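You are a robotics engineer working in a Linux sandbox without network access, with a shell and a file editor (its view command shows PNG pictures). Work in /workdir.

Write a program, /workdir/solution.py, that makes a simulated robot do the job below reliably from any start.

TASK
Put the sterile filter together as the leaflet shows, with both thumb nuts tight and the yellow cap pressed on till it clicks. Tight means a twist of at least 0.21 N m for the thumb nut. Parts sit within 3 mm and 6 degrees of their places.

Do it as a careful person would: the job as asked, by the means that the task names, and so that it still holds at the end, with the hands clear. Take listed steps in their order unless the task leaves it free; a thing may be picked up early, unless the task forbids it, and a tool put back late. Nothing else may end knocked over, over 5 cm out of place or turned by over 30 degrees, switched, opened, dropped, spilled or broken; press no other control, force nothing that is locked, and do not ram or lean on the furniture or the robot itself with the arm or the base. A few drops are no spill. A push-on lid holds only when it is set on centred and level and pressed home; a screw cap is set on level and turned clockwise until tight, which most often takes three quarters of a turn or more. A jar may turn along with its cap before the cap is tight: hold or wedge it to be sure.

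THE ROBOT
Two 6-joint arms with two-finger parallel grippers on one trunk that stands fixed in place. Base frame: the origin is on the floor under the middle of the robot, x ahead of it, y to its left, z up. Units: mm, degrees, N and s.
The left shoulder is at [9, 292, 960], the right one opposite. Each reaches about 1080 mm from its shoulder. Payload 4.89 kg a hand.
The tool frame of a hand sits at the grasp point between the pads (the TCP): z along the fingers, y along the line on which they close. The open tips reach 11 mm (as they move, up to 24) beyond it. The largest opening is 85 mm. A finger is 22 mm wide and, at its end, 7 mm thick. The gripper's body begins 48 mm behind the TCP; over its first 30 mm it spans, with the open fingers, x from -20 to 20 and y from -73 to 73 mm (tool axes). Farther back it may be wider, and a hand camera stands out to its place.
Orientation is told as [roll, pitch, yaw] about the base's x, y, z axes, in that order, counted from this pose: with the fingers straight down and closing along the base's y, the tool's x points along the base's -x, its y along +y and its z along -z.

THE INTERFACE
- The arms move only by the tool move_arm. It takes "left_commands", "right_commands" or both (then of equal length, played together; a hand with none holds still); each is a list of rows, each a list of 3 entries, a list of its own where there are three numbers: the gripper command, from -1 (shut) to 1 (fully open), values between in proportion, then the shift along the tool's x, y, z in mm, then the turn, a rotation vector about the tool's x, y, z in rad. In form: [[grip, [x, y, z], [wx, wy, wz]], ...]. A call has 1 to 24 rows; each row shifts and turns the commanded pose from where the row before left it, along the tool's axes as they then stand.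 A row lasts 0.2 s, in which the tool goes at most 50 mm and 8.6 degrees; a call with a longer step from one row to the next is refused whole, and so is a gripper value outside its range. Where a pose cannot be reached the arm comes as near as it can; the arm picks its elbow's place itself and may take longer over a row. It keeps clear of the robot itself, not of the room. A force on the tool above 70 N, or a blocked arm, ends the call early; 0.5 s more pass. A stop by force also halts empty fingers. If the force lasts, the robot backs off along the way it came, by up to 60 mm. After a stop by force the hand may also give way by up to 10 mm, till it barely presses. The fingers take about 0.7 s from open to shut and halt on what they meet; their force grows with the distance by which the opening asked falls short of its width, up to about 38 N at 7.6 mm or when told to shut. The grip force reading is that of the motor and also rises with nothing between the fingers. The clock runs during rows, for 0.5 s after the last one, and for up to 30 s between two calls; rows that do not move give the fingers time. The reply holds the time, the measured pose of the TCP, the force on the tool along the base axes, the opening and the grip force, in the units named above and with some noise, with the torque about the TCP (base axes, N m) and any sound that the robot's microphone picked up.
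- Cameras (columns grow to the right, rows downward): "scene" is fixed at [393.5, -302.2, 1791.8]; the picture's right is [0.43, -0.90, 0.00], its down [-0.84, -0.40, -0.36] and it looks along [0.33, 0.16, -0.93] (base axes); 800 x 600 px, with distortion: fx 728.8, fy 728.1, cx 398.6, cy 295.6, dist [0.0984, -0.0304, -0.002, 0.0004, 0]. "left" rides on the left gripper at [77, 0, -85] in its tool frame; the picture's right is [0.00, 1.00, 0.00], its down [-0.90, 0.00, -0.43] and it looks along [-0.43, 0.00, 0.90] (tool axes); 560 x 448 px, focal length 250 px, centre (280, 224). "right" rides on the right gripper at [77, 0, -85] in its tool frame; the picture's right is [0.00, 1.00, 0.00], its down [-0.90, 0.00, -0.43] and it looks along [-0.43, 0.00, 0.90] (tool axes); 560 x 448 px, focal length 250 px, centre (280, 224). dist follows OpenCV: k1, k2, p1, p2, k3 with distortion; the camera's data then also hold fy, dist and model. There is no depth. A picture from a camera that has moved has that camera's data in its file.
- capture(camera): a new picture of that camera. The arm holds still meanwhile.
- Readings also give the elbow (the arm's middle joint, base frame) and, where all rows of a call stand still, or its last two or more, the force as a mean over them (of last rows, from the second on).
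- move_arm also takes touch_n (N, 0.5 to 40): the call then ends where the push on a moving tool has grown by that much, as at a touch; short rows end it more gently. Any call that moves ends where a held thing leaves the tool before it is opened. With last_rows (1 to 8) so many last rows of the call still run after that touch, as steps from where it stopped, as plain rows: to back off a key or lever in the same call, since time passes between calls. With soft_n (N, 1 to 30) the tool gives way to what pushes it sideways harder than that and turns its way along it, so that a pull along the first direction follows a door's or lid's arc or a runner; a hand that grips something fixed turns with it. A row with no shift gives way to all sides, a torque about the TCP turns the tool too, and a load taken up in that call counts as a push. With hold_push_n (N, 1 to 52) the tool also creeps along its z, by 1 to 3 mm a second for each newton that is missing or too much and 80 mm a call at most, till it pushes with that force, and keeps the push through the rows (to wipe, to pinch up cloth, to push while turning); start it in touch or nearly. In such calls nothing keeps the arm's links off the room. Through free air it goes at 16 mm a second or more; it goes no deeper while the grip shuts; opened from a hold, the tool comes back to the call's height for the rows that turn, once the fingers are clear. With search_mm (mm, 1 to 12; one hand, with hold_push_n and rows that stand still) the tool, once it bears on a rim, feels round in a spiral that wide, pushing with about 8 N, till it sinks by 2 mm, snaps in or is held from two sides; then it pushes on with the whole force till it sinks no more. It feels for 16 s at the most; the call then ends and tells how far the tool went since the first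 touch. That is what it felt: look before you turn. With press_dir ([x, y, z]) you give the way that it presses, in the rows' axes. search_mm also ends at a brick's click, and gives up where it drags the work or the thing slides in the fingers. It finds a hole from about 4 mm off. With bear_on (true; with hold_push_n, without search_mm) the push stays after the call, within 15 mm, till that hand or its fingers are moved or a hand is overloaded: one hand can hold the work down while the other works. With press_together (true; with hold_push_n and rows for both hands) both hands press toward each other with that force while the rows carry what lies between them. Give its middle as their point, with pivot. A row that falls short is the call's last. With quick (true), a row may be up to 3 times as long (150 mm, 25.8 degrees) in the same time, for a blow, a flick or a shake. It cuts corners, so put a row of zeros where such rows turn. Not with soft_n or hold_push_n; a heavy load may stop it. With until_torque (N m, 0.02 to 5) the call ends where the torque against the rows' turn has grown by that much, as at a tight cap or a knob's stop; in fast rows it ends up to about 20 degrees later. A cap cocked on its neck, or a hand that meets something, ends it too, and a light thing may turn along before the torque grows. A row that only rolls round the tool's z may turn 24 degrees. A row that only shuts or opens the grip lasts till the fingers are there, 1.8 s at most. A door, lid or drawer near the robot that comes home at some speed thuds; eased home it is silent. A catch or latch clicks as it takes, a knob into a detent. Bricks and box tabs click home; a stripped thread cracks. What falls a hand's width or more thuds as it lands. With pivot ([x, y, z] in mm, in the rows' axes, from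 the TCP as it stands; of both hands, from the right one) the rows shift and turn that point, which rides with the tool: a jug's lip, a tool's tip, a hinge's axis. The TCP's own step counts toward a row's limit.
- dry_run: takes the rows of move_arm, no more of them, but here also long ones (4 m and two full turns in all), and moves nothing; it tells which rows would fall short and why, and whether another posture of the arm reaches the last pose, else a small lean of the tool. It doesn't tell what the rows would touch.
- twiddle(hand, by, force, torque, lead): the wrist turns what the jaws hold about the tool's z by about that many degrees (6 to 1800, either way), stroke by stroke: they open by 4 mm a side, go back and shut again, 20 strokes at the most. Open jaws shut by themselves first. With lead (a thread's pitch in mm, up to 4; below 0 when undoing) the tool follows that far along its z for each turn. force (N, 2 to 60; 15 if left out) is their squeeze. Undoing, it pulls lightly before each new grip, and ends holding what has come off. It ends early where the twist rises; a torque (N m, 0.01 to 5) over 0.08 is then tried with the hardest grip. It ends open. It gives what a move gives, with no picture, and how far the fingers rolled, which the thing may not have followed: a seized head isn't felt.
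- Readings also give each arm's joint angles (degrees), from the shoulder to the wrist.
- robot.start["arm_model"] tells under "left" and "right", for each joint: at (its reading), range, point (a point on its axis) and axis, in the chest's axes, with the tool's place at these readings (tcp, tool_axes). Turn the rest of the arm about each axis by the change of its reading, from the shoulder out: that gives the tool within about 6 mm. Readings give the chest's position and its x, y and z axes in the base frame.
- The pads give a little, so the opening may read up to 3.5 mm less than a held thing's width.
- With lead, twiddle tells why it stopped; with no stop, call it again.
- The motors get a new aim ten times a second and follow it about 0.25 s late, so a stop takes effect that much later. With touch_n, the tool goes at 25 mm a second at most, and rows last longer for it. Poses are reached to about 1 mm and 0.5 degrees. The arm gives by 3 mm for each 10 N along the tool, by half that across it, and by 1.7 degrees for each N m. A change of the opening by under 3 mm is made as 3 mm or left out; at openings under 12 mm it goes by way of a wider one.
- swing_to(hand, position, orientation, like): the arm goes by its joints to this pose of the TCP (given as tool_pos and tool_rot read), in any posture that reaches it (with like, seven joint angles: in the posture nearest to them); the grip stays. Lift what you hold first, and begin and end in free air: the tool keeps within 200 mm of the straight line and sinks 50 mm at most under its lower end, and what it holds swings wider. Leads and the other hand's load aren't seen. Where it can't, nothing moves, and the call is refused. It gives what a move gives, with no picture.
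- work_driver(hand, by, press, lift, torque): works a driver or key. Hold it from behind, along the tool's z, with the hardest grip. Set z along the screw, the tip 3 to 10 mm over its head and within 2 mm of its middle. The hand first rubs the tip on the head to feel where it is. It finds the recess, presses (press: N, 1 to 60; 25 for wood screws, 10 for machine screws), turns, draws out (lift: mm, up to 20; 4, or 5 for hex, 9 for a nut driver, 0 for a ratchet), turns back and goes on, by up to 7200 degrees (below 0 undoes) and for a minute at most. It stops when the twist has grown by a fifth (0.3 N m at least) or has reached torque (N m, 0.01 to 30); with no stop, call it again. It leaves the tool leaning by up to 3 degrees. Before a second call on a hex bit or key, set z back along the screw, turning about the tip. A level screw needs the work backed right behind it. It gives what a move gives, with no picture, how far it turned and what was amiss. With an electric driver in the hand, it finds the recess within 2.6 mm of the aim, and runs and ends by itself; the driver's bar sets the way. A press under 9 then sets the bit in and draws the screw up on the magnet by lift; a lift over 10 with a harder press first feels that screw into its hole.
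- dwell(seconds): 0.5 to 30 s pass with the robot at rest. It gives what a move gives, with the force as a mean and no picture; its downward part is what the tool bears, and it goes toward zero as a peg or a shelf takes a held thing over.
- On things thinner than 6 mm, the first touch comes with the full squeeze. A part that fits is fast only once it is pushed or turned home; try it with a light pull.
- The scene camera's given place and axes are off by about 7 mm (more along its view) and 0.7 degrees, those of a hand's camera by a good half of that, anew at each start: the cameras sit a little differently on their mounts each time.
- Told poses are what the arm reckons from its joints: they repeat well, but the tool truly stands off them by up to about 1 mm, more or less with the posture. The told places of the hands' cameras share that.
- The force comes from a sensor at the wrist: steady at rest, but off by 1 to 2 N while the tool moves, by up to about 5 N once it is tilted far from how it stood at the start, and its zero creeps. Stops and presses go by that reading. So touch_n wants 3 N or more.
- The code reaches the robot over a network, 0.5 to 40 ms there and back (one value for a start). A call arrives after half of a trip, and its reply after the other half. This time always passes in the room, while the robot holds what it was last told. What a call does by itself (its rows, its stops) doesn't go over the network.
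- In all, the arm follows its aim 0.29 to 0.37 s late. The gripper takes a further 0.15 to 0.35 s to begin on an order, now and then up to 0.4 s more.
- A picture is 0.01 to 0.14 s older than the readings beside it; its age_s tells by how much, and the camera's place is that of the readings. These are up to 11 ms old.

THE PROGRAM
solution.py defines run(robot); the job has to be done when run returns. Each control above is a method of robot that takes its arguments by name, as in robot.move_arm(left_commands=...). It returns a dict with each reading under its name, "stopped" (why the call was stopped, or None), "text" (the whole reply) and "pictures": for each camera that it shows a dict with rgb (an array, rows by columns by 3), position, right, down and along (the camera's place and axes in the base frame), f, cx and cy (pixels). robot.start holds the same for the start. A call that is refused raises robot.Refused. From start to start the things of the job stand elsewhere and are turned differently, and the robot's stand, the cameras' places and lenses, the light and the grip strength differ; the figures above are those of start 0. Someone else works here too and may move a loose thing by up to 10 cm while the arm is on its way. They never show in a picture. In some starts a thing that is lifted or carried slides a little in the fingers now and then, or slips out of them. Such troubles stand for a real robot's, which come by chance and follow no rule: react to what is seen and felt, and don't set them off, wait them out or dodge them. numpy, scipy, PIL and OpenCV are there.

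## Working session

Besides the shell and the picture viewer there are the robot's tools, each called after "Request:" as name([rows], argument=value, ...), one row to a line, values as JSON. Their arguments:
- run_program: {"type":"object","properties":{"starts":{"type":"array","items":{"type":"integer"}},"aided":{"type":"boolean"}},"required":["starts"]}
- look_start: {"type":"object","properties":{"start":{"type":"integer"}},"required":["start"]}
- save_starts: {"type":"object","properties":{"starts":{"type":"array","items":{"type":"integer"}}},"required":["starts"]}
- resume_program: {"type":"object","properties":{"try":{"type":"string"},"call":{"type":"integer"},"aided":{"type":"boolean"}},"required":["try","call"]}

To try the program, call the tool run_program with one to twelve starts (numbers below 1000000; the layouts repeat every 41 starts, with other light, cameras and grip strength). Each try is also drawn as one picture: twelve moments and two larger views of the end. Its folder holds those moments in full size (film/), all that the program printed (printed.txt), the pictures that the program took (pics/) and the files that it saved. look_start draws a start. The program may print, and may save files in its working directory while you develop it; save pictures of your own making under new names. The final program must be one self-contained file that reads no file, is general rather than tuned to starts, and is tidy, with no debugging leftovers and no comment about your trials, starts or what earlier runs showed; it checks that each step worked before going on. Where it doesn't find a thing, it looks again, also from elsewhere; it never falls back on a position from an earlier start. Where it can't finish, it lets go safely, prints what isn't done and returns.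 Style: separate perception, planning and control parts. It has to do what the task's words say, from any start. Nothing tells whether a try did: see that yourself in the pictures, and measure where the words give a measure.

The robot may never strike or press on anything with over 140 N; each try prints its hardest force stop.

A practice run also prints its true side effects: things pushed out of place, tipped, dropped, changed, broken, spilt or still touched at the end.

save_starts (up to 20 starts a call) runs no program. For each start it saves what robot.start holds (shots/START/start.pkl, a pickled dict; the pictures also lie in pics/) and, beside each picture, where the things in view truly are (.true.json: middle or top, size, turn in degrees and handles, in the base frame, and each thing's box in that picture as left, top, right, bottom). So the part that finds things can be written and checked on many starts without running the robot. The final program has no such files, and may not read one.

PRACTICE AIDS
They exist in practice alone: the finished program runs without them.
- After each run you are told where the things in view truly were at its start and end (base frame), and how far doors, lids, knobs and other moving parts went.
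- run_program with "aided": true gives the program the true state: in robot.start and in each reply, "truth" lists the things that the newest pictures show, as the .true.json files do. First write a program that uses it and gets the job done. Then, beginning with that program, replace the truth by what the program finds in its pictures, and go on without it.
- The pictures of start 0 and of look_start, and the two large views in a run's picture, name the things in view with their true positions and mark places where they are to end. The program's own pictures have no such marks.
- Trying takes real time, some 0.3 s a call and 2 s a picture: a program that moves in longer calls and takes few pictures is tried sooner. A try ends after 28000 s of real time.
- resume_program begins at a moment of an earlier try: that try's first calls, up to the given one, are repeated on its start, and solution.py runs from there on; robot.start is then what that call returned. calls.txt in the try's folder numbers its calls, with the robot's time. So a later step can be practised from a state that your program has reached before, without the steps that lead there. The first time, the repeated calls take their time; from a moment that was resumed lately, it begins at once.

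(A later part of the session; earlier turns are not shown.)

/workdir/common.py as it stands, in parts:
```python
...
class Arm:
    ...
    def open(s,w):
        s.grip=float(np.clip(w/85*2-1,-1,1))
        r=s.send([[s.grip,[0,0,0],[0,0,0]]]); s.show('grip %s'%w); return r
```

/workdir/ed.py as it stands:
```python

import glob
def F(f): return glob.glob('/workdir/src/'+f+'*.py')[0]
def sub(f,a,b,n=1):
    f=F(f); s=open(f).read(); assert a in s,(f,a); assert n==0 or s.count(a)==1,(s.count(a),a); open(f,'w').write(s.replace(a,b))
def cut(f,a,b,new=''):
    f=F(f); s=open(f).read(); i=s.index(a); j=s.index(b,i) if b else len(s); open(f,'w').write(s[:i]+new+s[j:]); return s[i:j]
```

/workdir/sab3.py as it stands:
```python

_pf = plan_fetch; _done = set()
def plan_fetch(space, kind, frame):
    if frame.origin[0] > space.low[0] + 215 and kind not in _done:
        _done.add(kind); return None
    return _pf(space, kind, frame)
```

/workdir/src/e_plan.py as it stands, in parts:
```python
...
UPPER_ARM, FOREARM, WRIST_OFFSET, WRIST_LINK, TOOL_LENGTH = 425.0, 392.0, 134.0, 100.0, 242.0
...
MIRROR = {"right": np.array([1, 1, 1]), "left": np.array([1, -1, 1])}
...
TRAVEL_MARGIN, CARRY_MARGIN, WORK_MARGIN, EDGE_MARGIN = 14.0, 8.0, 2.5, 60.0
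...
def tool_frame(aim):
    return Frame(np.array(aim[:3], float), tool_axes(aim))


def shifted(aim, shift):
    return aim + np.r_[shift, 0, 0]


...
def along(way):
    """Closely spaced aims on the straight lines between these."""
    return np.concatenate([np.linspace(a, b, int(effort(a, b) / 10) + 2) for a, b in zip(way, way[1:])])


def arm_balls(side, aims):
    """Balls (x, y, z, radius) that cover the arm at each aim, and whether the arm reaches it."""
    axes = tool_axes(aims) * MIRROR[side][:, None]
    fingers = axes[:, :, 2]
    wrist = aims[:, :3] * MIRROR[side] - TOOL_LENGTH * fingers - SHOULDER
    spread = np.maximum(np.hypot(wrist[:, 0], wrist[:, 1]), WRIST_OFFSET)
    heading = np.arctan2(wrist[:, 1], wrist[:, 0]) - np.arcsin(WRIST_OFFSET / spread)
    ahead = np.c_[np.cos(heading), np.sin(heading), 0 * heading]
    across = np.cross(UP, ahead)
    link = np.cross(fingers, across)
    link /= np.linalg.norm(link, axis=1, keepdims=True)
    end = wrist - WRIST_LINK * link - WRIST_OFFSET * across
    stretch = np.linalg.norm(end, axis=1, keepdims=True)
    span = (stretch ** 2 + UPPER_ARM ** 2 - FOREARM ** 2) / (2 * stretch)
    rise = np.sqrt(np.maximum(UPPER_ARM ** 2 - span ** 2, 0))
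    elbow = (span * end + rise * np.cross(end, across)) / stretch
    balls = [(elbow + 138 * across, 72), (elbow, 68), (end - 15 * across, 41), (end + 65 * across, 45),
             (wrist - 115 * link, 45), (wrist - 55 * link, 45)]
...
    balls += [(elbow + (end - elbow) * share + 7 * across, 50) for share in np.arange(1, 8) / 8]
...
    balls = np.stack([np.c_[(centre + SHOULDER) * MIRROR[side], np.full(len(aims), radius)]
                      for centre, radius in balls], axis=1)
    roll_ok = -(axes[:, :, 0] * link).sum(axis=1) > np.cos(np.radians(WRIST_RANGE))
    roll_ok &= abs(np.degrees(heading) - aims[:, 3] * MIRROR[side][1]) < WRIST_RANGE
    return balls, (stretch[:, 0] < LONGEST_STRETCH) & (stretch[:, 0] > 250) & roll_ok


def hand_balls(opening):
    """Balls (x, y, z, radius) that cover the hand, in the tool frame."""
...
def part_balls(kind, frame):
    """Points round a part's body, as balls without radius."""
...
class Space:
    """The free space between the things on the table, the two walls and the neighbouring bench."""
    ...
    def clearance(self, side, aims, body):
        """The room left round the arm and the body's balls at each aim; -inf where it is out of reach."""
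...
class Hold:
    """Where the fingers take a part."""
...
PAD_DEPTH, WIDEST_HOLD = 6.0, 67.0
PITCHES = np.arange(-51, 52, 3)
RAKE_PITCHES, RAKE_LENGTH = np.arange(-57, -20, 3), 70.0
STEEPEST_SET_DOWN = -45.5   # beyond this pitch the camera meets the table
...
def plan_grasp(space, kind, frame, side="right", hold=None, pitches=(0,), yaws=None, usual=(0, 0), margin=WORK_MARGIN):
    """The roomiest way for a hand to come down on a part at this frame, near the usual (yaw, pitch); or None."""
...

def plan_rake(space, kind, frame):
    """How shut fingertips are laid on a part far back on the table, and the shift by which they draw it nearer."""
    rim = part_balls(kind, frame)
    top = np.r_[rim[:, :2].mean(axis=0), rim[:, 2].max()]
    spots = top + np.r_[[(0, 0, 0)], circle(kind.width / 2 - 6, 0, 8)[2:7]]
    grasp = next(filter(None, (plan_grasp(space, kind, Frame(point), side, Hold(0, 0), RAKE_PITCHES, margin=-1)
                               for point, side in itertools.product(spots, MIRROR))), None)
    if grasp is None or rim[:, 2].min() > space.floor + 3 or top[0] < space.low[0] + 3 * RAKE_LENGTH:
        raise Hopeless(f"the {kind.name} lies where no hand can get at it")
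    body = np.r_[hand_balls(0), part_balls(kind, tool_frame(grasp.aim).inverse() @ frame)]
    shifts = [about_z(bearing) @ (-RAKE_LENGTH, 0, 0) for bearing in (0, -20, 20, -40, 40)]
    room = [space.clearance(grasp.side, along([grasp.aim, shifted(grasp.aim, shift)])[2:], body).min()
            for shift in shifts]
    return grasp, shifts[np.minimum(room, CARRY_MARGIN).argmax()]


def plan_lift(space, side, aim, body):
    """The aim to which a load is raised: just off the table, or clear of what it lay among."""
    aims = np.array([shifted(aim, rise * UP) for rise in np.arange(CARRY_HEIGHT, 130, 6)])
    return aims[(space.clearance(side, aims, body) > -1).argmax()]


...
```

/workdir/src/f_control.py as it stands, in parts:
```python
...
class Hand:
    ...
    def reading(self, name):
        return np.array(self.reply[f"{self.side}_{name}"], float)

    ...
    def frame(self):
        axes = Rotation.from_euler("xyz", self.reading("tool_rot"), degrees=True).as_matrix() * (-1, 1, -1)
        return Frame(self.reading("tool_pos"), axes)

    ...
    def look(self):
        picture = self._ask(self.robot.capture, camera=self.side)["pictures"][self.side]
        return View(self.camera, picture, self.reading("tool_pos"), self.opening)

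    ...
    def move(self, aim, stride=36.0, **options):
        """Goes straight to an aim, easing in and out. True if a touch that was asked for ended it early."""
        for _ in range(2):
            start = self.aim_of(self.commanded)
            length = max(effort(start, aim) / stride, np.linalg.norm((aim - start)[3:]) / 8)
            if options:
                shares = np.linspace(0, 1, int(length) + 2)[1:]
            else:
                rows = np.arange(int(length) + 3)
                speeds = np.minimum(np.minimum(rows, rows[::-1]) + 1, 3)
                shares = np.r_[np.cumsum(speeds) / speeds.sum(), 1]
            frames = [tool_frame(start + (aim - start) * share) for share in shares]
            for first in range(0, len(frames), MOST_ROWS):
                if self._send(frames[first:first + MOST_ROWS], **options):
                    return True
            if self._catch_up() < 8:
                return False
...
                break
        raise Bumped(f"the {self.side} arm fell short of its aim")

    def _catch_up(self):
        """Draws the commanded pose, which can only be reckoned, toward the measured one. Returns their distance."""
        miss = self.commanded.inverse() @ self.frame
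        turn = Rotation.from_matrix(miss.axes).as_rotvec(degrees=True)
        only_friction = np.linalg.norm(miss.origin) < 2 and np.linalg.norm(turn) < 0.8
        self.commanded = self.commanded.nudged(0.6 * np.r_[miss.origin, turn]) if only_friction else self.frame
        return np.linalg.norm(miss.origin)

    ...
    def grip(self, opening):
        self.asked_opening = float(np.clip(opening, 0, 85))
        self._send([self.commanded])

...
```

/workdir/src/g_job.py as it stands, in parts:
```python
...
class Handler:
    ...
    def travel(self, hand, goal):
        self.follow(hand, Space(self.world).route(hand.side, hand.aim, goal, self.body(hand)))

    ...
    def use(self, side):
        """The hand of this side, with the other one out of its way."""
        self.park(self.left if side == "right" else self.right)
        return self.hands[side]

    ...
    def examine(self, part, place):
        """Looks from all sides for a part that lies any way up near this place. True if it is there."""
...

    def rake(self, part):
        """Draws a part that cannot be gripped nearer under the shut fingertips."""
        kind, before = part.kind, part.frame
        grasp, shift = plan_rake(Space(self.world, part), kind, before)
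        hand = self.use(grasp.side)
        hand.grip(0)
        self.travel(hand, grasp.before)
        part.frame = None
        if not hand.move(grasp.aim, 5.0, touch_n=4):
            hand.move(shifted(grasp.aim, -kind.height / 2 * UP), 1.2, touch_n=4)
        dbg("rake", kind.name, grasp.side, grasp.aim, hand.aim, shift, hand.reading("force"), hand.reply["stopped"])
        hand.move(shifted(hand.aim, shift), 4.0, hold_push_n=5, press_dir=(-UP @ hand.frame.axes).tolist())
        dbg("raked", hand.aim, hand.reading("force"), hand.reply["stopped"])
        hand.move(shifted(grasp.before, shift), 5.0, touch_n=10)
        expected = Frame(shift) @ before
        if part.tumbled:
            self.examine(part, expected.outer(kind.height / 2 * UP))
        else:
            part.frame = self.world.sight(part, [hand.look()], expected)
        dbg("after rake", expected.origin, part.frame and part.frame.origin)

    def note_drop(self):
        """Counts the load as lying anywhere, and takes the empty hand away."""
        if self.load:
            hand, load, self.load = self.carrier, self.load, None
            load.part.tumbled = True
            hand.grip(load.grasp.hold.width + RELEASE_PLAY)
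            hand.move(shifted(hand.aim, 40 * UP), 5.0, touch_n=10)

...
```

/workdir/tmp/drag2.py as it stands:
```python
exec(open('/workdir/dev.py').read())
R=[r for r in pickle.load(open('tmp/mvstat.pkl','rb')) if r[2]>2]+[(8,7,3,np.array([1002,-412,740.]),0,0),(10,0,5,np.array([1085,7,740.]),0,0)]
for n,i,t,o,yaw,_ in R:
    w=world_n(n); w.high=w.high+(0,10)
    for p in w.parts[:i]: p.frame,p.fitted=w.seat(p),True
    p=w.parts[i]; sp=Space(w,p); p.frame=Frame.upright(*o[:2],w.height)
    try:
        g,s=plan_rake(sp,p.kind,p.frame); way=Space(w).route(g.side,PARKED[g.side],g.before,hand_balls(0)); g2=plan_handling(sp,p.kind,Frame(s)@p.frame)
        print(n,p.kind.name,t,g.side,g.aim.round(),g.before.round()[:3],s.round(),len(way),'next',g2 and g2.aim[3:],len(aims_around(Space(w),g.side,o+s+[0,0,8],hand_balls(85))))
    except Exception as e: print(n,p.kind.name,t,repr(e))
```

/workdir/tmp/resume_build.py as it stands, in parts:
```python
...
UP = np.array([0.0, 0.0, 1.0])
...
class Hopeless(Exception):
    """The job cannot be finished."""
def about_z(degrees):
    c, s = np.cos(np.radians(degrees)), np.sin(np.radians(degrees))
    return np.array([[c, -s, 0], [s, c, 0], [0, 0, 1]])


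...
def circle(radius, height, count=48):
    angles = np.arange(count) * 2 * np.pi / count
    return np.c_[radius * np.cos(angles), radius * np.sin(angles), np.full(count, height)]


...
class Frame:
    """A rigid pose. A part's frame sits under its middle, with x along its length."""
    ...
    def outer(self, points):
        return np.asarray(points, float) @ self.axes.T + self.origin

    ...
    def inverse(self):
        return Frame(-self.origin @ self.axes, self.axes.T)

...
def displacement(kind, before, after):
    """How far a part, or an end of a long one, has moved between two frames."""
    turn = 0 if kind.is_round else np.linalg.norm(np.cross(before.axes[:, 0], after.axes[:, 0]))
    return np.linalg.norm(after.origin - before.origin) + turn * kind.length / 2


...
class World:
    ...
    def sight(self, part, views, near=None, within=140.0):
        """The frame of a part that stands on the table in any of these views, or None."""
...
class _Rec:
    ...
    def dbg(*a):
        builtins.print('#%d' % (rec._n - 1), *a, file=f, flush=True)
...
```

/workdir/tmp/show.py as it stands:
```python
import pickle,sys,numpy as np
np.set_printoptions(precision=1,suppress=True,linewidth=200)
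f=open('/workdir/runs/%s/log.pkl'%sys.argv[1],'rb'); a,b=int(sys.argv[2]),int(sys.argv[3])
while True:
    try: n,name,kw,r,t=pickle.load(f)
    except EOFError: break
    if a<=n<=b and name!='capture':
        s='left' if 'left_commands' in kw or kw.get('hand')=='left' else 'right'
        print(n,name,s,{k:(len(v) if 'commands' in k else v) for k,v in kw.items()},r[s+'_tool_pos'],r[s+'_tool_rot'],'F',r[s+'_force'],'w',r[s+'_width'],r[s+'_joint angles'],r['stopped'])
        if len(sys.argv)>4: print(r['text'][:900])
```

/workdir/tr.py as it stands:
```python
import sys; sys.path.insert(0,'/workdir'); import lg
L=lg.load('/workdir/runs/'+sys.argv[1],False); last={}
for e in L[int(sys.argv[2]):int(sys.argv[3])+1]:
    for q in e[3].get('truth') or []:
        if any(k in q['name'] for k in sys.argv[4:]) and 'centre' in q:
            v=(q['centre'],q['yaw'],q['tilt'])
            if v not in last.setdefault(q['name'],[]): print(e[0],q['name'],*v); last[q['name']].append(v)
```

```bash
cd /workdir; export OMP_NUM_THREADS=1 OPENBLAS_NUM_THREADS=1; cat > tmp/e.py <<'P'
from ed import *
sub('e','''    balls += [(elbow + (end - elbow) * share + 7 * across, 50) for share in np.arange(1, 8) / 8]
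''','''    forearm = (end - elbow) / FOREARM
    balls += [(elbow + (end - elbow) * share + 7 * across, 50) for share in np.arange(1, 8) / 8]
    underside = end + 7 * across + 30 * np.cross(across, forearm)
    balls += [(underside + forward * forearm, 40) for forward in (20, -25, -70, -115)]
''')
sub('f','''            if self._catch_up() < 8:
                return False
''','''            if self._catch_up() < 8:
                return False
            if "leant on" in self.reply["text"]:
                break
''')
P
python3 -c "exec(open('tmp/e.py').read())"; python3 tmp/drag2.py; (time python3 tmp/fake.py 0 1 0) 2>&1 | cut -c1-200
```

```text
3 thumb nut 4 Hopeless('the thumb nut lies where no hand can get at it')
7 barrel 5 left [1060.   75.  821.  -10.  -51.] [1032.   80.  879.] [-70.   0.   0.] 2 next None 1
8 membrane ring 4 left [1023.   89.  782.  -10.  -39.] [1023.   89.  840.] [-70.   0.   0.] 2 next [-25. -15.] 2
9 thumb nut 3 right [1080. -548.  784.   -5.  -33.] [1080. -548.  842.] [-66.  24.   0.] 1 next [  5. -15.] 2
10 support disc 5 Hopeless('the support disc lies where no hand can get at it')
10 support disc 5 left [1035.   18.  781.  -25.  -48.] [1035.   18.  839.] [-70.   0.   0.] 2 next [-50. -36.] 1
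10 support disc 5 left [1059.  131.  780.    5.  -51.] [1015.  127.  816.] [-54. -45.   0.] 2 next [ -5. -33.] 1
10 support disc 5 left [1066.  135.  779.    5.  -54.] [1020.  131.  813.] [-70.   0.   0.] 2 next [ 15. -30.] 1
12 thumb nut 3 right [1024. -470.  784.  -20.  -36.] [1024. -470.  842.] [-66.  24.   0.] 2 next [-25. -18.] 3
14 thumb nut 4 Hopeless('the thumb nut lies where no hand can get at it')
15 barrel 4 left [1015.   61.  820.   15.  -54.] [1015.   61.  878.] [-66. -24.   0.] 2 next [ 15. -27.] 2
15 barrel 3 right [1009.   26.  821.    5.  -51.] [1009.   26.  879.] [-70.   0.   0.] 1 next [  5. -24.] 2
16 thumb nut 3 right [ 971. -458.  784.   10.  -39.] [ 971. -458.  842.] [-70.   0.   0.] 1 next [80.  0.] 5
24 thumb nut 4 right [1015. -403.  781.    5.  -54.] [1015. -403.  839.] [-70.   0.   0.] 2 next [85.  0.] 3
24 thumb nut 3 right [1007. -414.  784.    5.  -27.] [1007. -414.  842.] [-66.  24.   0.] 2 next [60.  0.] 5
26 barrel 4 left [1038.  100.  820.   15.  -57.] [1038.  100.  878.] [-70.   0.   0.] 2 next [ 30. -27.] 2
26 barrel 4 left [1038.  112.  822.   15.  -48.] [1038.  112.  880.] [-66. -24.   0.] 2 next [ 10. -30.] 2
8 cap 3 right [ 993. -413.  786.    5.  -30.] [ 993. -413.  844.] [-66.  24.   0.] 2 next [20.  0.] 5
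10 support disc 5 Hopeless('the support disc lies where no hand can get at it')
0/0 [] 13s ['F:barrel', 'F:seal', 'LOADROUTE', 'F:cap']
1/0 [] 9s ['F:ring', 'F:barrel', 'F:nut', 'F:nut']
2/0 [] 8s ['F:plate']
3/0 [] 10s ['F:barrel', 'F:nut', 'LOADROUTE', 'F:nut']
4/0 [] 9s ['F:nut']
5/0 [] 12s ['F:disc', 'F:barrel', 'F:seal']
6/0 [] 8s ['F:barrel', 'F:plate']
7/0 [] 9s ['F:ring', 'F:barrel', 'F:nut']
8/0 [] 16s ['F:ring', 'F:barrel']
9/0 [] 11s ['F:disc', 'F:nut', 'F:nut']
10/0 [] 12s ['F:disc', 'F:nut', 'F:nut', 'F:cap']
11/0 [] 12s ['F:barrel', 'F:nut']
12/0 [] 15s ['F:plate', 'base', 'F:disc', 'F:seal', 'F:nut']
13/0 [] 13s ['F:ring', 'F:seal']
14/0 [] 7s ['F:disc', 'F:nut']
15/0 [] 10s ['F:disc', 'F:barrel', 'F:cap']
16/0 [] 7s []
17/0 [] 9s ['F:disc', 'F:cap']
18/0 [] 9s ['F:nut', 'F:cap']
19/0 [] 8s ['F:nut']
20/0 [] 8s ['F:seal', 'F:nut']
21/0 [] 8s ['F:barrel', 'F:seal', 'EDGE  nut 22 z785']
22/0 [] 11s ['F:plate', 'base', 'F:disc', 'F:nut', 'F:nut']
23/0 [] 9s ['F:ring', 'F:nut']
24/0 [] 12s ['F:disc', 'F:ring', 'F:cap']
25/0 [] 16s ['F:plate', 'base', 'F:disc', 'F:barrel', 'F:nut']
26/0 [] 9s ['F:ring', 'F:barrel', 'F:seal']
27/0 [] 8s ['F:seal', 'F:cap']
28/0 [] 7s ['F:nut', 'F:cap']
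29/0 [] 7s ['F:seal']

real	2m35.368s
user	4m55.451s
sys	0m4.754s
```

```bash
cd /workdir; cat src/*.py sab3.py recorder.py > solution.py; python3 -m py_compile solution.py
```

```text
(no output)
```

Request:
resume_program(try="043_start213", call=1, aided=true)

```text
start 213: the program ran to its end; ended at 1001 s after 371 calls; force stops 0; side effects: none; picture: runs/045_start213/film.png
truly, at the start (base frame, mm): filter base middle [843.0, -165.0, 813.0], turned -93.0 degrees; porous support disc middle [798.0, 75.0, 747.0], turned 134.0 degrees; membrane ring middle [951.0, 110.0, 747.0], turned 42.0 degrees; filter barrel middle [781.0, 158.0, 767.0], turned -89.0 degrees; stepped seal middle [788.0, -368.0, 747.0], turned -130.0 degrees; head plate middle [714.0, -95.0, 754.0], turned -108.0 degrees; thumb nut middle [790.0, -294.0, 748.0], turned 125.0 degrees; thumb nut middle [730.0, -279.0, 748.0], turned -156.0 degrees; inlet cap middle [922.0, -415.0, 749.0], turned -49.0 degrees; track shoe middle [545.0, 351.0, 768.0], turned -95.0 degrees; retaining cap middle [440.0, 345.0, 747.0], turned 90.0 degrees; track shoe middle [544.0, 429.0, 768.0], turned -86.0 degrees
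truly, at the end (base frame, mm): filter base middle [843.0, -165.0, 813.0], turned -93.0 degrees; membrane ring middle [842.0, -164.0, 795.0], turned 111.0 degrees; filter barrel middle [842.0, -165.0, 824.0], turned 20.0 degrees; stepped seal middle [841.0, -165.0, 855.0], turned -123.0 degrees; head plate middle [842.0, -164.0, 877.0], turned -93.0 degrees; thumb nut middle [839.0, -225.0, 881.0], turned 65.0 degrees; thumb nut middle [844.0, -105.0, 881.0], turned 143.0 degrees; inlet cap middle [842.0, -164.0, 888.0], turned -25.0 degrees; track shoe middle [545.0, 351.0, 768.0], turned -95.0 degrees
#304 Trying again: the right arm fell short of its aim
#370 The filter is assembled.
```

Request:
resume_program(try="035_start174", call=1, aided=true)

```text
start 174: the program ran to its end; ended at 1136 s after 415 calls; force stops 0; side effects: none; picture: runs/046_start174/film.png
truly, at the start (base frame, mm): filter base middle [858.0, -171.0, 813.0], turned -92.0 degrees; porous support disc middle [1032.0, 51.0, 747.0], turned -134.0 degrees; membrane ring middle [745.0, -11.0, 747.0], turned -59.0 degrees; filter barrel middle [760.0, 85.0, 767.0], turned -14.0 degrees; stepped seal middle [854.0, -350.0, 747.0], turned -89.0 degrees; head plate middle [745.0, -162.0, 754.0], turned -85.0 degrees; thumb nut middle [802.0, -434.0, 748.0], turned -60.0 degrees; thumb nut middle [731.0, -446.0, 748.0], turned 84.0 degrees; inlet cap middle [886.0, -498.0, 749.0], turned -80.0 degrees; door middle [100.0, -622.0, 999.0], turned to 0.0 degrees (shut 0.0, open 100.0); track shoe middle [546.0, 351.0, 768.0], turned -95.0 degrees
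truly, at the end (base frame, mm): filter base middle [858.0, -171.0, 813.0], turned -91.0 degrees; porous support disc middle [856.0, -171.0, 787.0], turned -95.0 degrees; membrane ring middle [856.0, -170.0, 795.0], turned -60.0 degrees; filter barrel middle [856.0, -171.0, 824.0], turned 24.0 degrees; stepped seal middle [856.0, -170.0, 855.0], turned -110.0 degrees; head plate middle [856.0, -171.0, 877.0], turned -91.0 degrees; thumb nut middle [858.0, -111.0, 881.0], turned -118.0 degrees; thumb nut middle [855.0, -231.0, 881.0], turned 93.0 degrees; inlet cap middle [856.0, -171.0, 888.0], turned -80.0 degrees
truly, parts that move: door turns from 0 (shut) to 100 (open) degrees: 0 at the start, 0 to 0 on the way, 0 at the end
#257 Trying again: stopped in row 8 (right hand): the held thing left the tool; the commanded pose is now the measured one
#355 Trying again: the right arm fell short of its aim
#414 The filter is assembled.
```

```bash
cd /workdir; cp bak/final_2035.py solution.py; grep -E "rake|Trying|take" runs/04[56]*/dbg.txt | cut -c1-260
```

```text
runs/045_start213/dbg.txt:#41 take support disc right [798.04  74.91 765.76 -40.     0.  ] 64 [798.04  74.91] [797.63  74.9 ]
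runs/045_start213/dbg.txt:#69 rake membrane ring right [939.8  108.44 781.29  10.   -42.  ] [939.6 107.8 774.6  10.6 -41.9] [-70.   0.   0.] [-0.9 -0.4 -0.9] None
runs/045_start213/dbg.txt:#70 raked [870.2 107.3 772.8  10.8 -42.3] [ 1.1 -0.6  4.1] None
runs/045_start213/dbg.txt:#72 after rake [881.71 110.54 739.87] [884.73 110.18 739.87]
runs/045_start213/dbg.txt:#76 take membrane ring left [884.73 110.18 761.83   0.     0.  ] 74 [884.73 110.18] [888.46 109.94]
runs/045_start213/dbg.txt:#90 take membrane ring right [826.     5.2  761.83   0.     0.  ] 74 [826.    5.2] [822.85   6.95]
runs/045_start213/dbg.txt:#113 take barrel right [780.09 158.24 780.26   0.    -6.  ] 74 [781.5  158.24] [781.19 158.33]
runs/045_start213/dbg.txt:#123 take barrel right [763.91 105.23 780.33   0.     0.  ] 74 [763.91 105.23] [763.97 105.68]
runs/045_start213/dbg.txt:#148 take seal right [ 788.24 -368.33  764.76   30.      0.  ] 72 [ 788.24 -368.33] [ 788.61 -367.81]
runs/045_start213/dbg.txt:#173 take head plate right [713.25 -95.53 760.83  71.63   0.  ] 74 [713.25 -95.53] [713.99 -94.92]
runs/045_start213/dbg.txt:#202 take thumb nut right [ 790.42 -293.73  767.28  -65.      0.  ] 48 [ 790.42 -293.73] [ 790.12 -294.01]
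runs/045_start213/dbg.txt:#246 take thumb nut right [ 729.83 -278.2   767.28    0.      0.  ] 48 [ 729.83 -278.2 ] [ 729.22 -278.76]
runs/045_start213/dbg.txt:#298 take cap right [ 922.36 -415.54  767.95    0.      0.  ] 38 [ 922.36 -415.54] [ 985.37 -412.77]
runs/045_start213/dbg.txt:#302 rake cap right [ 975.52 -412.77  786.1     0.    -33.  ] [ 975.6 -412.6  776.6   -0.2  -32.9] [-70.   0.   0.] [-0.9 -0.1 -1.9] None
runs/045_start213/dbg.txt:#304 Trying again: the right arm fell short of its aim
runs/045_start213/dbg.txt:#319 take cap right [ 992.21 -412.84  766.88    5.    -45.  ] 38 [1004.94 -411.72] [1002.81 -417.56]
runs/045_start213/dbg.txt:#323 take cap right [1000.07 -418.29  767.72   15.     -9.  ] 28 [1002.81 -417.56] [1002.78 -417.54]
runs/045_start213/dbg.txt:#334 take cap right [ 905.86 -335.08  767.95    0.      0.  ] 38 [ 905.86 -335.08] [ 906.24 -334.57]
runs/046_start174/dbg.txt:#42 rake support disc left [1022.02   52.63  780.21   -5.    -36.  ] [1021.7   53.7  779.7   -5.2  -36. ] [-70.   0.   0.] [ 1.  -1.6  2.1] stopped in row 5 (left hand): the force on the tool changed by as much as was asked; the comma
runs/046_start174/dbg.txt:#43 raked [952.6  53.6 779.9  -5.2 -36.2] [ 1.9 -0.6  4. ] None
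runs/046_start174/dbg.txt:#45 after rake [962.6   51.7  738.17] [964.07  51.89 738.17]
runs/046_start174/dbg.txt:#48 take support disc left [960.32  53.25 763.54 -20.   -15.  ] 64 [964.07  51.89] [963.95  51.6 ]
runs/046_start174/dbg.txt:#62 take support disc right [845.82 -35.19 764.06  50.     0.  ] 64 [845.82 -35.19] [844.68 -34.8 ]
runs/046_start174/dbg.txt:#90 take membrane ring right [744.81 -10.06 760.14  35.     0.  ] 74 [744.81 -10.06] [744.88 -10.53]
runs/046_start174/dbg.txt:#110 take barrel right [759.56  86.01 778.64   0.     0.  ] 74 [759.56  86.01] [759.65  84.81]
runs/046_start174/dbg.txt:#134 take seal right [ 853.52 -350.53  763.07    0.      0.  ] 72 [ 853.52 -350.53] [ 854.33 -349.79]
runs/046_start174/dbg.txt:#159 take head plate right [ 744.83 -161.58  759.14  -84.64    0.  ] 74 [ 744.83 -161.58] [ 745.26 -162.23]
runs/046_start174/dbg.txt:#183 take thumb nut right [ 733.99 -443.39  765.4    40.     15.  ] 48 [ 730.53 -446.29] [ 730.69 -446.17]
runs/046_start174/dbg.txt:#193 take thumb nut right [ 764.93 -374.97  765.59    0.      0.  ] 48 [ 764.93 -374.97] [ 765.01 -374.48]
runs/046_start174/dbg.txt:#240 take thumb nut right [ 802.19 -431.23  765.5    65.      6.  ] 48 [ 801.42 -432.88] [ 801.65 -433.94]
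runs/046_start174/dbg.txt:#250 take thumb nut right [ 804.95 -394.38  765.59    0.      0.  ] 48 [ 804.95 -394.38] [ 805.22 -394.21]
runs/046_start174/dbg.txt:#257 Trying again: stopped in row 8 (right hand): the held thing left the tool; the commanded pose is now the measured one
runs/046_start174/dbg.txt:#300 take thumb nut right [778.28 -36.42 765.59   0.     0.  ] 48 [778.28 -36.42] [778.49 -36.69]
runs/046_start174/dbg.txt:#353 rake cap right [ 884.48 -491.39  784.45  -80.    -21.  ] [ 885.1 -491.8  783.6  -80.1  -21.1] [-70.   0.   0.] [-0.3 -0.6  1.4] stopped in row 5 (right hand): the force on the tool changed by as much as was asked; the commanded p
runs/046_start174/dbg.txt:#355 Trying again: the right arm fell short of its aim
runs/046_start174/dbg.txt:#370 take cap right [ 878.08 -493.22  766.55  -65.    -24.  ] 38 [ 881.19 -499.88] [ 881.68 -500.8 ]
runs/046_start174/dbg.txt:#383 take cap right [ 864.92 -395.39  766.25    0.      0.  ] 38 [ 864.92 -395.39] [ 864.84 -394.7 ]
```

```bash
cd /workdir; python3 tmp/show.py 045_start213 298 305; python3 tr.py 045_start213 290 325 "inlet cap"; python3 tmp/show.py 046_start174 350 356; python3 tr.py 046_start174 340 372 "inlet cap"; grep -n "CAP" src/c_*.py
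```

```text
299 move_arm right {'right_commands': 1} [922.1, -415.1, 826.2] [0.0, 0.0, 0.0] F [-0.9, 1.0, -0.5] w 0.0 [-8.6, 61.1, 0.0, 43.3, 104.3, 90.0, -8.6] None
300 move_arm right {'right_commands': 8} [976.0, -412.4, 844.5] [-0.5, -32.9, 0.1] F [-1.3, -0.2, -1.9] w 0.0 [-9.2, 56.2, 0.0, 64.9, 153.8, 85.4, -7.8] None
301 move_arm right {'right_commands': 12, 'touch_n': 4} [975.9, -412.7, 785.5] [0.1, -32.9, 0.3] F [-1.4, -0.3, -1.5] w 0.0 [-9.4, 61.0, 0.0, 65.0, 158.5, 84.6, -8.2] None
302 move_arm right {'right_commands': 8, 'touch_n': 4} [975.6, -412.6, 776.6] [0.1, -32.9, -0.2] F [-0.9, -0.1, -1.9] w 0.0 [-9.3, 61.8, 0.0, 65.0, 159.4, 84.9, -7.7] None
303 move_arm right {'right_commands': 18, 'hold_push_n': 5, 'press_dir': [0.5431744499506707, -0.0014654123661436069, 0.8396185857205541]} [907.0, -412.1, 765.8] [0.0, -33.8, -0.1] F [3.6, 0.8, 5.6] w 0.0 [-10.2, 55.6, 0.0, 81.7, 170.7, 84.3, -8.4] None
304 move_arm right {'right_commands': 3, 'hold_push_n': 5, 'press_dir': [0.5431744499506707, -0.0014654123661436069, 0.8396185857205541]} [903.5, -413.9, 766.8] [-0.1, -32.2, 0.0] F [-0.7, -0.5, -2.2] w 0.0 [-10.3, 54.9, 0.0, 81.8, 168.5, 84.6, -8.7] None
305 move_arm right {'right_commands': 7} [903.7, -333.4, 879.8] [-0.1, -32.2, 0.0] F [-1.3, -0.1, -2.1] w 0.0 [-3.8, 45.5, 0.0, 79.9, 157.5, 88.1, -3.2] None
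290 inlet cap [922.0, -415.0, 749.0] -49.0 0
297 inlet cap [987.0, -413.0, 749.0] -40.0 0
298 inlet cap [988.0, -413.0, 749.0] -40.0 0
299 inlet cap [1002.0, -412.0, 749.0] -40.0 0
318 inlet cap [1003.0, -418.0, 749.0] -42.0 0
325 inlet cap [1003.0, -417.0, 749.0] -42.0 0
350 move_arm right {'right_commands': 1} [854.6, -230.3, 940.1] [0.1, -0.2, 29.8] F [-0.9, -0.2, 0.0] w 0.0 [3.9, 48.4, 0.0, 50.4, 98.9, 89.8, -25.9] None
351 move_arm right {'right_commands': 17} [884.9, -491.5, 842.4] [0.0, -21.1, -80.1] F [-0.4, 0.3, 0.1] w 0.0 [-8.5, 53.3, 0.0, 60.5, 120.8, 110.0, 70.4] None
352 move_arm right {'right_commands': 12, 'touch_n': 4} [885.3, -491.4, 784.7] [0.0, -21.1, -80.1] F [-0.4, -0.7, -0.3] w 0.0 [-8.5, 57.3, 0.0, 61.9, 126.2, 110.0, 70.3] None
353 move_arm right {'right_commands': 8, 'touch_n': 4} [885.1, -491.8, 783.6] [0.0, -21.1, -80.1] F [-0.3, -0.6, 1.4] w 0.0 [-8.5, 57.4, 0.0, 62.0, 126.3, 109.9, 70.3] stopped in row 5 (right hand): the force on the tool changed by as much as was asked; the commanded pose now lies on the row's line, as far along as the tool got
354 move_arm right {'right_commands': 18, 'hold_push_n': 5, 'press_dir': [0.3599968081200513, 0.0, 0.9329535348254892]} [817.5, -492.7, 765.9] [0.6, -21.2, -80.3] F [3.7, 0.8, 6.3] w 0.0 [-9.4, 50.7, 0.0, 79.2, 137.7, 109.8, 69.4] None
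355 move_arm right {'right_commands': 5, 'hold_push_n': 5, 'press_dir': [0.3599968081200513, 0.0, 0.9329535348254892]} [813.3, -491.9, 770.9] [-0.5, -21.1, -79.9] F [-0.2, -0.4, 0.2] w 0.0 [-9.3, 50.0, 0.0, 79.3, 136.2, 110.0, 69.5] None
356 move_arm right {'right_commands': 10} [842.4, -335.6, 940.9] [0.1, -11.9, -29.8] F [-0.5, 0.1, 0.7] w 0.0 [-2.0, 38.9, 0.0, 70.6, 120.1, 95.4, 27.4] None
340 inlet cap [886.0, -498.0, 749.0] -80.0 0
353 inlet cap [886.0, -499.0, 749.0] -80.0 0
354 inlet cap [881.0, -501.0, 749.0] -78.0 0
src/c_find.py:87:        NUT: [(0, 14.5), (0, 6.4)], CAP: [(0.7, 16.3), (0.5, 0.5)]}
src/c_pose.py:11:           CAP: [(9.6, 16.3, 1), (9.6, 0.5, -1), (7.5, 18, 1), (-5.3, 0.8, -1)]}
```

```bash
cd /workdir; export OMP_NUM_THREADS=1 OPENBLAS_NUM_THREADS=1; cat > tmp/e.py <<'P'
from ed import *
sub('e','RAKE_PITCHES, RAKE_LENGTH = np.arange(-57, -20, 3), 70.0','RAKE_PITCHES, RAKE_YAWS, RAKE_LENGTH = np.arange(-57, -11, 3), np.arange(-35, 36, 5), 70.0')
cut('e','def plan_rake','def plan_lift','''def plan_rake(space, kind, frame):
    """How shut fingertips are laid on a part far back on the table, and the shift by which they draw it nearer."""
    rim = part_balls(kind, frame)
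    top = np.r_[rim[:, :2].mean(axis=0), rim[:, 2].max()] + (PAD_DEPTH, 0, 0)   # leaning tips touch with their heels
    spots = top + np.r_[[(0, 0, 0)], circle(kind.width / 2 - 5, 0, 8)[2:7]]
    grasps = (plan_grasp(space, kind, Frame(point), side, Hold(0, 0), RAKE_PITCHES, RAKE_YAWS, margin=margin)
              for margin, point, side in itertools.product((WORK_MARGIN, -1), spots, MIRROR))
    grasp = next(filter(None, grasps), None)
    if grasp is None or rim[:, 2].min() > space.floor + 3 or top[0] < space.low[0] + 3 * RAKE_LENGTH:
        raise Hopeless(f"the {kind.name} lies where no hand can get at it")
    body = np.r_[hand_balls(0), part_balls(kind, tool_frame(grasp.aim).inverse() @ frame)]
    shifts = [about_z(bearing) @ (-RAKE_LENGTH, 0, 0) for bearing in (0, -20, 20, -40, 40)]
    room = [space.clearance(grasp.side, along([grasp.aim, shifted(grasp.aim, shift)])[2:], body).min()
            for shift in shifts]
    return grasp, shifts[np.minimum(room, CARRY_MARGIN).argmax()]


''')
cut('g','    def rake(self','    def note_drop','''    def rake(self, part):
        """Draws a part that cannot be gripped nearer under the shut fingertips."""
        world, kind, before = self.world, part.kind, part.frame
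        grasp, shift = plan_rake(Space(world, part), kind, before)
        hand = self.use(grasp.side)
        hand.grip(0)
        self.travel(hand, grasp.before)
        seen = None if part.tumbled else world.sight(part, [hand.look()], before)
        if seen and displacement(kind, before, seen) > 4:
            part.frame = seen
            return
        part.frame = None
        if not hand.move(grasp.aim, 5.0, touch_n=5):
            hand.move(shifted(grasp.aim, -kind.height / 2 * UP), 1.2, touch_n=5)
        dbg("rake", kind.name, grasp.side, grasp.aim, hand.aim, shift, hand.reading("force"), hand.reply["stopped"], seen and seen.origin)
        hand.move(shifted(hand.aim, shift), 4.0, hold_push_n=5, press_dir=(-UP @ hand.frame.axes).tolist())
        dbg("raked", hand.aim, hand.reading("force"), hand.reply["stopped"])
        hand.move(shifted(grasp.before, shift), 5.0, touch_n=10)
        if part.tumbled:
            self.examine(part, before.outer(kind.height / 2 * UP) + shift)
        else:
            part.frame = world.sight(part, [hand.look()], Frame(shift) @ before)
        dbg("after rake", before.origin + shift, part.frame and part.frame.origin)

''')
P
python3 -c "exec(open('tmp/e.py').read())"; python3 tmp/drag2.py; cat tmp/mvstat.py
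```

```text
3 thumb nut 4 Hopeless('the thumb nut lies where no hand can get at it')
7 barrel 5 left [1064.   76.  820.  -10.  -57.] [1064.   76.  878.] [-70.   0.   0.] 2 next None 1
8 membrane ring 4 left [1029.   89.  781.  -10.  -42.] [1029.   89.  839.] [-70.   0.   0.] 2 next [-25. -15.] 2
9 thumb nut 3 right [1074. -541.  781.   -5.  -54.] [1074. -541.  839.] [-66.  24.   0.] 1 next [  5. -15.] 2
10 support disc 5 Hopeless('the support disc lies where no hand can get at it')
10 support disc 5 left [1040.   19.  780.  -25.  -51.] [1040.   19.  838.] [-70.   0.   0.] 2 next [-50. -36.] 1
10 support disc 5 left [1064.  131.  779.    5.  -54.] [1064.  131.  837.] [-70.   0.   0.] 2 next [ 10. -30.] 2
10 support disc 5 Hopeless('the support disc lies where no hand can get at it')
12 thumb nut 3 right [1020. -463.  783.  -15.  -45.] [1020. -463.  841.] [-66.  24.   0.] 2 next [-25. -18.] 3
14 thumb nut 4 Hopeless('the thumb nut lies where no hand can get at it')
15 barrel 4 left [1022.   61.  821.   15.  -51.] [1022.   61.  879.] [-66. -24.   0.] 2 next [ 15. -27.] 2
15 barrel 3 right [1014.   24.  820.   10.  -57.] [1014.   24.  878.] [-70.   0.   0.] 1 next [  5. -24.] 2
16 thumb nut 3 right [ 968. -464.  783.    5.  -45.] [ 968. -464.  841.] [-70.   0.   0.] 1 next [80.  0.] 5
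24 thumb nut 4 Hopeless('the thumb nut lies where no hand can get at it')
24 thumb nut 3 right [1007. -413.  781.    0.  -54.] [1007. -413.  839.] [-66.  24.   0.] 2 next [60.  0.] 5
26 barrel 4 left [1029.  115.  821.   20.  -51.] [1029.  115.  879.] [-70.   0.   0.] 2 next [ 30. -27.] 2
26 barrel 4 left [1035.   96.  820.   15.  -57.] [1035.   96.  878.] [-70.   0.   0.] 2 next [ 25. -30.] 2
8 cap 3 right [ 995. -412.  785.    0.  -48.] [ 995. -412.  843.] [-66.  24.   0.] 2 next [20.  0.] 5
10 support disc 5 Hopeless('the support disc lies where no hand can get at it')
exec(open('/workdir/dev.py').read())
from multiprocessing import Pool
import collections
def job(n):
    w=world_n(n); w.high=w.high+(0,10); rng=np.random.default_rng(n); out=[]
    for i,p in enumerate(w.parts):
        f0=p.frame; sp=Space(w,p); k=0
        for _ in range(400):
            f=Frame(f0.origin+about_z(rng.random()*360)@[rng.uniform(50,100),0,0],f0.axes); rim=part_balls(p.kind,f)
            if not((rim[:,:2]>w.low).all() and (rim[:,:2]<w.high).all() and sp.gap(rim).min()>15): continue
            k+=1; tier=0
            if not plan_grasp(sp,p.kind,f): tier=next((t+1 for t,m in enumerate((2.5,-1,-6,-200)) if plan_handling(sp,p.kind,f,False,m)),5)
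            out.append((n,i,tier,f.origin.copy(),f.yaw,w.leaflet.inner(f.origin)[:2].round()))
            if k==8: break
        p.frame,p.fitted=w.seat(p),True
    return out
R=sum(Pool(2).map(job,sorted(pickle.load(open('/workdir/tmp/worlds.pkl','rb'))),1),[]); pickle.dump(R,open('tmp/mvstat.pkl','wb'))
print(len(R),sorted(collections.Counter(r[2] for r in R).items()))
for r in R:
    if r[2]>1: print(r[0],ORDER[r[1]].name[-4:],'tier',r[2],r[3][:2].round(),r[5])
```

```bash
cd /workdir; ./final.sh; cp solution.py bak/final_2230.py; cp -r src bak/src_2230; cat src/*.py sab3.py recorder.py > solution.py; python3 -m py_compile solution.py
```

```text
2032 solution.py
once: ['dict', 'staticmethod', 'isinstance', '__matmul__']
```

Request:
run_program(starts=[213,212,173,174,3,147], aided=true)

```text
start 213: the program ran to its end; ended at 1042 s after 400 calls; force stops 0; side effects: none; picture: runs/047_start213/film.png
truly, at the start (base frame, mm): filter base middle [843.0, -165.0, 813.0], turned -93.0 degrees; porous support disc middle [798.0, 75.0, 747.0], turned 134.0 degrees; membrane ring middle [951.0, 110.0, 747.0], turned 42.0 degrees; filter barrel middle [781.0, 158.0, 767.0], turned -89.0 degrees; stepped seal middle [788.0, -368.0, 747.0], turned -130.0 degrees; head plate middle [714.0, -95.0, 754.0], turned -108.0 degrees; thumb nut middle [790.0, -294.0, 748.0], turned 125.0 degrees; thumb nut middle [730.0, -279.0, 748.0], turned -156.0 degrees; inlet cap middle [922.0, -415.0, 749.0], turned -49.0 degrees; track shoe middle [545.0, 351.0, 768.0], turned -95.0 degrees; retaining cap middle [440.0, 345.0, 747.0], turned 90.0 degrees; track shoe middle [544.0, 429.0, 768.0], turned -86.0 degrees
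truly, at the end (base frame, mm): filter base middle [843.0, -164.0, 813.0], turned -92.0 degrees; membrane ring middle [842.0, -164.0, 795.0], turned 111.0 degrees; filter barrel middle [841.0, -164.0, 824.0], turned 30.0 degrees; stepped seal middle [840.0, -165.0, 855.0], turned -133.0 degrees; head plate middle [841.0, -164.0, 877.0], turned -92.0 degrees; thumb nut middle [839.0, -224.0, 881.0], turned 64.0 degrees; thumb nut middle [844.0, -104.0, 881.0], turned 135.0 degrees; inlet cap middle [841.0, -164.0, 888.0], turned -31.0 degrees; track shoe middle [545.0, 351.0, 768.0], turned -95.0 degrees
#137 Trying again: the barrel is not seen as it was gripped
#399 The filter is assembled.

start 212: the program ran to its end; ended at 954 s after 354 calls; force stops 0; side effects: none; picture: runs/047_start212/film.png
truly, at the start (base frame, mm): filter base middle [855.0, -181.0, 813.0], turned -89.0 degrees; porous support disc middle [715.0, 120.0, 747.0], turned 78.0 degrees; membrane ring middle [872.0, 39.0, 747.0], turned -150.0 degrees; filter barrel middle [1000.0, 89.0, 767.0], turned -152.0 degrees; stepped seal middle [862.0, -350.0, 747.0], turned -83.0 degrees; head plate middle [744.0, -52.0, 754.0], turned -84.0 degrees; thumb nut middle [793.0, -419.0, 748.0], turned 120.0 degrees; thumb nut middle [835.0, -515.0, 748.0], turned 111.0 degrees; inlet cap middle [744.0, -222.0, 749.0], turned 180.0 degrees; track shoe middle [546.0, 351.0, 768.0], turned -95.0 degrees; retaining cap middle [440.0, 345.0, 747.0], turned 90.0 degrees; door middle [100.0, -622.0, 999.0], turned to 0.0 degrees (shut 0.0, open 100.0); track shoe middle [545.0, 429.0, 768.0], turned -86.0 degrees
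truly, at the end (base frame, mm): filter base middle [840.0, -171.0, 813.0], turned -99.0 degrees; membrane ring middle [839.0, -171.0, 795.0], turned 132.0 degrees; filter barrel middle [839.0, -170.0, 824.0], turned 165.0 degrees; stepped seal middle [839.0, -171.0, 855.0], turned -81.0 degrees; head plate middle [839.0, -171.0, 877.0], turned -99.0 degrees; thumb nut middle [829.0, -230.0, 881.0], turned 101.0 degrees; thumb nut middle [847.0, -111.0, 881.0], turned 45.0 degrees; inlet cap middle [839.0, -171.0, 888.0], turned -109.0 degrees
truly, parts that move: door turns from 0 (shut) to 100 (open) degrees: 0 at the start, 0 to 0 on the way, 0 at the end
#103 Trying again: the right arm fell short of its aim
#104 Trying again: stopped in row 2 (right hand): the arm was blocked (forearm on something outside); the commanded pose is now the measured one
#353 The filter is assembled.

start 173: the program ran to its end; ended at 1465 s after 619 calls; force stops 0; side effects: none; picture: runs/047_start173/film.png
truly, at the start (base frame, mm): filter base middle [895.0, -311.0, 813.0], turned 91.0 degrees; porous support disc middle [937.0, -106.0, 747.0], turned 93.0 degrees; membrane ring middle [806.0, 24.0, 747.0], turned -57.0 degrees; filter barrel middle [776.0, -117.0, 767.0], turned 127.0 degrees; stepped seal middle [938.0, -488.0, 747.0], turned -6.0 degrees; head plate middle [773.0, -296.0, 754.0], turned 91.0 degrees; thumb nut middle [1007.0, -533.0, 748.0], turned 165.0 degrees; thumb nut middle [792.0, -537.0, 748.0], turned -116.0 degrees; inlet cap middle [812.0, -461.0, 749.0], turned -165.0 degrees; door middle [150.0, -722.0, 999.0], turned to 0.0 degrees (shut 0.0, open 100.0); track shoe middle [596.0, 251.0, 768.0], turned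 -95.0 degrees; retaining cap middle [490.0, 245.0, 747.0], turned 90.0 degrees
truly, at the end (base frame, mm): filter base middle [900.0, -313.0, 813.0], turned 96.0 degrees; porous support disc middle [902.0, -313.0, 787.0], turned 169.0 degrees; membrane ring middle [902.0, -313.0, 795.0], turned -91.0 degrees; filter barrel middle [902.0, -313.0, 824.0], turned 95.0 degrees; stepped seal middle [901.0, -312.0, 855.0], turned -11.0 degrees; head plate middle [901.0, -313.0, 877.0], turned 96.0 degrees; thumb nut middle [896.0, -253.0, 881.0], turned 83.0 degrees; thumb nut middle [907.0, -372.0, 881.0], turned -141.0 degrees; inlet cap middle [901.0, -313.0, 888.0], turned 174.0 degrees
truly, parts that move: door turns from 0 (shut) to 100 (open) degrees: 0 at the start, 0 to 0 on the way, 0 at the end
#157 Trying again: stopped in row 1 (right hand): the held thing left the tool; the commanded pose is now the measured one
#274 Trying again: the right arm fell short of its aim
#309 Trying again: stopped in row 8 (right hand): the held thing left the tool; the commanded pose is now the measured one
#451 Trying again: stopped in row 6 (right hand): the held thing left the tool; the commanded pose is now the measured one
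#547 Trying again: stopped in row 6 (right hand): the held thing left the tool; the commanded pose is now the measured one
#618 The filter is assembled.

start 174: the program ran to its end; ended at 1042 s after 364 calls; force stops 0; side effects: none; picture: runs/047_start174/film.png
truly, at the start (base frame, mm): filter base middle [858.0, -171.0, 813.0], turned -92.0 degrees; porous support disc middle [1032.0, 51.0, 747.0], turned -134.0 degrees; membrane ring middle [745.0, -11.0, 747.0], turned -59.0 degrees; filter barrel middle [760.0, 85.0, 767.0], turned -14.0 degrees; stepped seal middle [854.0, -350.0, 747.0], turned -89.0 degrees; head plate middle [745.0, -162.0, 754.0], turned -85.0 degrees; thumb nut middle [802.0, -434.0, 748.0], turned -60.0 degrees; thumb nut middle [731.0, -446.0, 748.0], turned 84.0 degrees; inlet cap middle [886.0, -498.0, 749.0], turned -80.0 degrees; door middle [100.0, -622.0, 999.0], turned to 0.0 degrees (shut 0.0, open 100.0); track shoe middle [546.0, 351.0, 768.0], turned -95.0 degrees
truly, at the end (base frame, mm): filter base middle [858.0, -171.0, 813.0], turned -92.0 degrees; porous support disc middle [857.0, -171.0, 787.0], turned -118.0 degrees; membrane ring middle [856.0, -170.0, 795.0], turned -51.0 degrees; filter barrel middle [857.0, -171.0, 824.0], turned 24.0 degrees; stepped seal middle [856.0, -170.0, 855.0], turned -103.0 degrees; head plate middle [856.0, -170.0, 877.0], turned -92.0 degrees; thumb nut middle [855.0, -231.0, 881.0], turned -72.0 degrees; thumb nut middle [858.0, -111.0, 881.0], turned 35.0 degrees; inlet cap middle [856.0, -170.0, 888.0], turned -61.0 degrees
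truly, parts that move: door turns from 0 (shut) to 100 (open) degrees: 0 at the start, 0 to 0 on the way, 0 at the end
#306 Trying again: the right hand finds no free way
#363 The filter is assembled.

start 3: the program ran to its end; ended at 890 s after 317 calls; force stops 0; side effects: none; picture: runs/047_start3/film.png
truly, at the start (base frame, mm): filter base middle [793.0, -58.0, 813.0], turned 93.0 degrees; porous support disc middle [684.0, 170.0, 747.0], turned -17.0 degrees; membrane ring middle [673.0, 28.0, 747.0], turned -32.0 degrees; filter barrel middle [826.0, 77.0, 767.0], turned -170.0 degrees; stepped seal middle [800.0, -336.0, 747.0], turned -72.0 degrees; head plate middle [684.0, -235.0, 754.0], turned 103.0 degrees; thumb nut middle [971.0, -455.0, 748.0], turned -59.0 degrees; thumb nut middle [702.0, -424.0, 748.0], turned 177.0 degrees; inlet cap middle [852.0, -228.0, 749.0], turned -52.0 degrees; track shoe middle [495.0, 351.0, 768.0], turned -95.0 degrees
truly, at the end (base frame, mm): filter base middle [793.0, -58.0, 813.0], turned 93.0 degrees; porous support disc middle [795.0, -58.0, 787.0], turned 57.0 degrees; membrane ring middle [795.0, -58.0, 795.0], turned -99.0 degrees; filter barrel middle [795.0, -58.0, 824.0], turned 178.0 degrees; stepped seal middle [795.0, -59.0, 855.0], turned -78.0 degrees; head plate middle [795.0, -57.0, 877.0], turned 93.0 degrees; thumb nut middle [791.0, 2.0, 881.0], turned -113.0 degrees; thumb nut middle [798.0, -118.0, 881.0], turned 162.0 degrees; inlet cap middle [795.0, -57.0, 888.0], turned -29.0 degrees; track shoe middle [495.0, 351.0, 768.0], turned -95.0 degrees; track shoe middle [494.0, 429.0, 768.0], turned -86.0 degrees; retaining cap middle [390.0, 345.0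, 747.0], turned 90.0 degrees; star nut middle [410.0, 415.0, 748.0], turned 90.0 degrees; star nut middle [338.0, 415.0, 748.0], turned 90.0 degrees; pump leaflet middle [718.0, 560.0, 873.0], turned -90.0 degrees
#316 The filter is assembled.

start 147: the program ran to its end; ended at 914 s after 320 calls; force stops 0; side effects: none; picture: runs/047_start147/film.png
truly, at the start (base frame, mm): filter base middle [859.0, -153.0, 813.0], turned -95.0 degrees; porous support disc middle [886.0, 29.0, 747.0], turned -114.0 degrees; membrane ring middle [742.0, 182.0, 747.0], turned 158.0 degrees; filter barrel middle [786.0, 49.0, 767.0], turned -59.0 degrees; stepped seal middle [834.0, -323.0, 747.0], turned -84.0 degrees; head plate middle [735.0, -134.0, 754.0], turned -97.0 degrees; thumb nut middle [964.0, -420.0, 748.0], turned -135.0 degrees; thumb nut middle [727.0, -281.0, 748.0], turned 92.0 degrees; inlet cap middle [826.0, -267.0, 749.0], turned 7.0 degrees; track shoe middle [546.0, 351.0, 768.0], turned -95.0 degrees; retaining cap middle [440.0, 345.0, 747.0], turned 90.0 degrees; track shoe middle [545.0, 429.0, 768.0], turned -86.0 degrees; star nut middle [460.0, 415.0, 748.0], turned 90.0 degrees; star nut middle [388.0, 415.0, 748.0], turned 90.0 degrees
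truly, at the end (base frame, mm): filter base middle [859.0, -153.0, 813.0], turned -96.0 degrees; porous support disc middle [857.0, -152.0, 787.0], turned -180.0 degrees; membrane ring middle [858.0, -152.0, 795.0], turned -168.0 degrees; filter barrel middle [858.0, -152.0, 824.0], turned -25.0 degrees; stepped seal middle [857.0, -152.0, 855.0], turned -60.0 degrees; head plate middle [858.0, -152.0, 877.0], turned -95.0 degrees; thumb nut middle [864.0, -93.0, 881.0], turned 163.0 degrees; thumb nut middle [852.0, -212.0, 881.0], turned 76.0 degrees; inlet cap middle [858.0, -152.0, 889.0], turned -19.0 degrees; track shoe middle [546.0, 351.0, 768.0], turned -95.0 degrees; retaining cap middle [440.0, 345.0, 747.0], turned 90.0 degrees; track shoe middle [545.0, 429.0, 768.0], turned -86.0 degrees; star nut middle [460.0, 415.0, 748.0], turned 90.0 degrees; pump drive middle [515.0, 560.0, 811.0], turned -90.0 degrees
#319 The filter is assembled.
```

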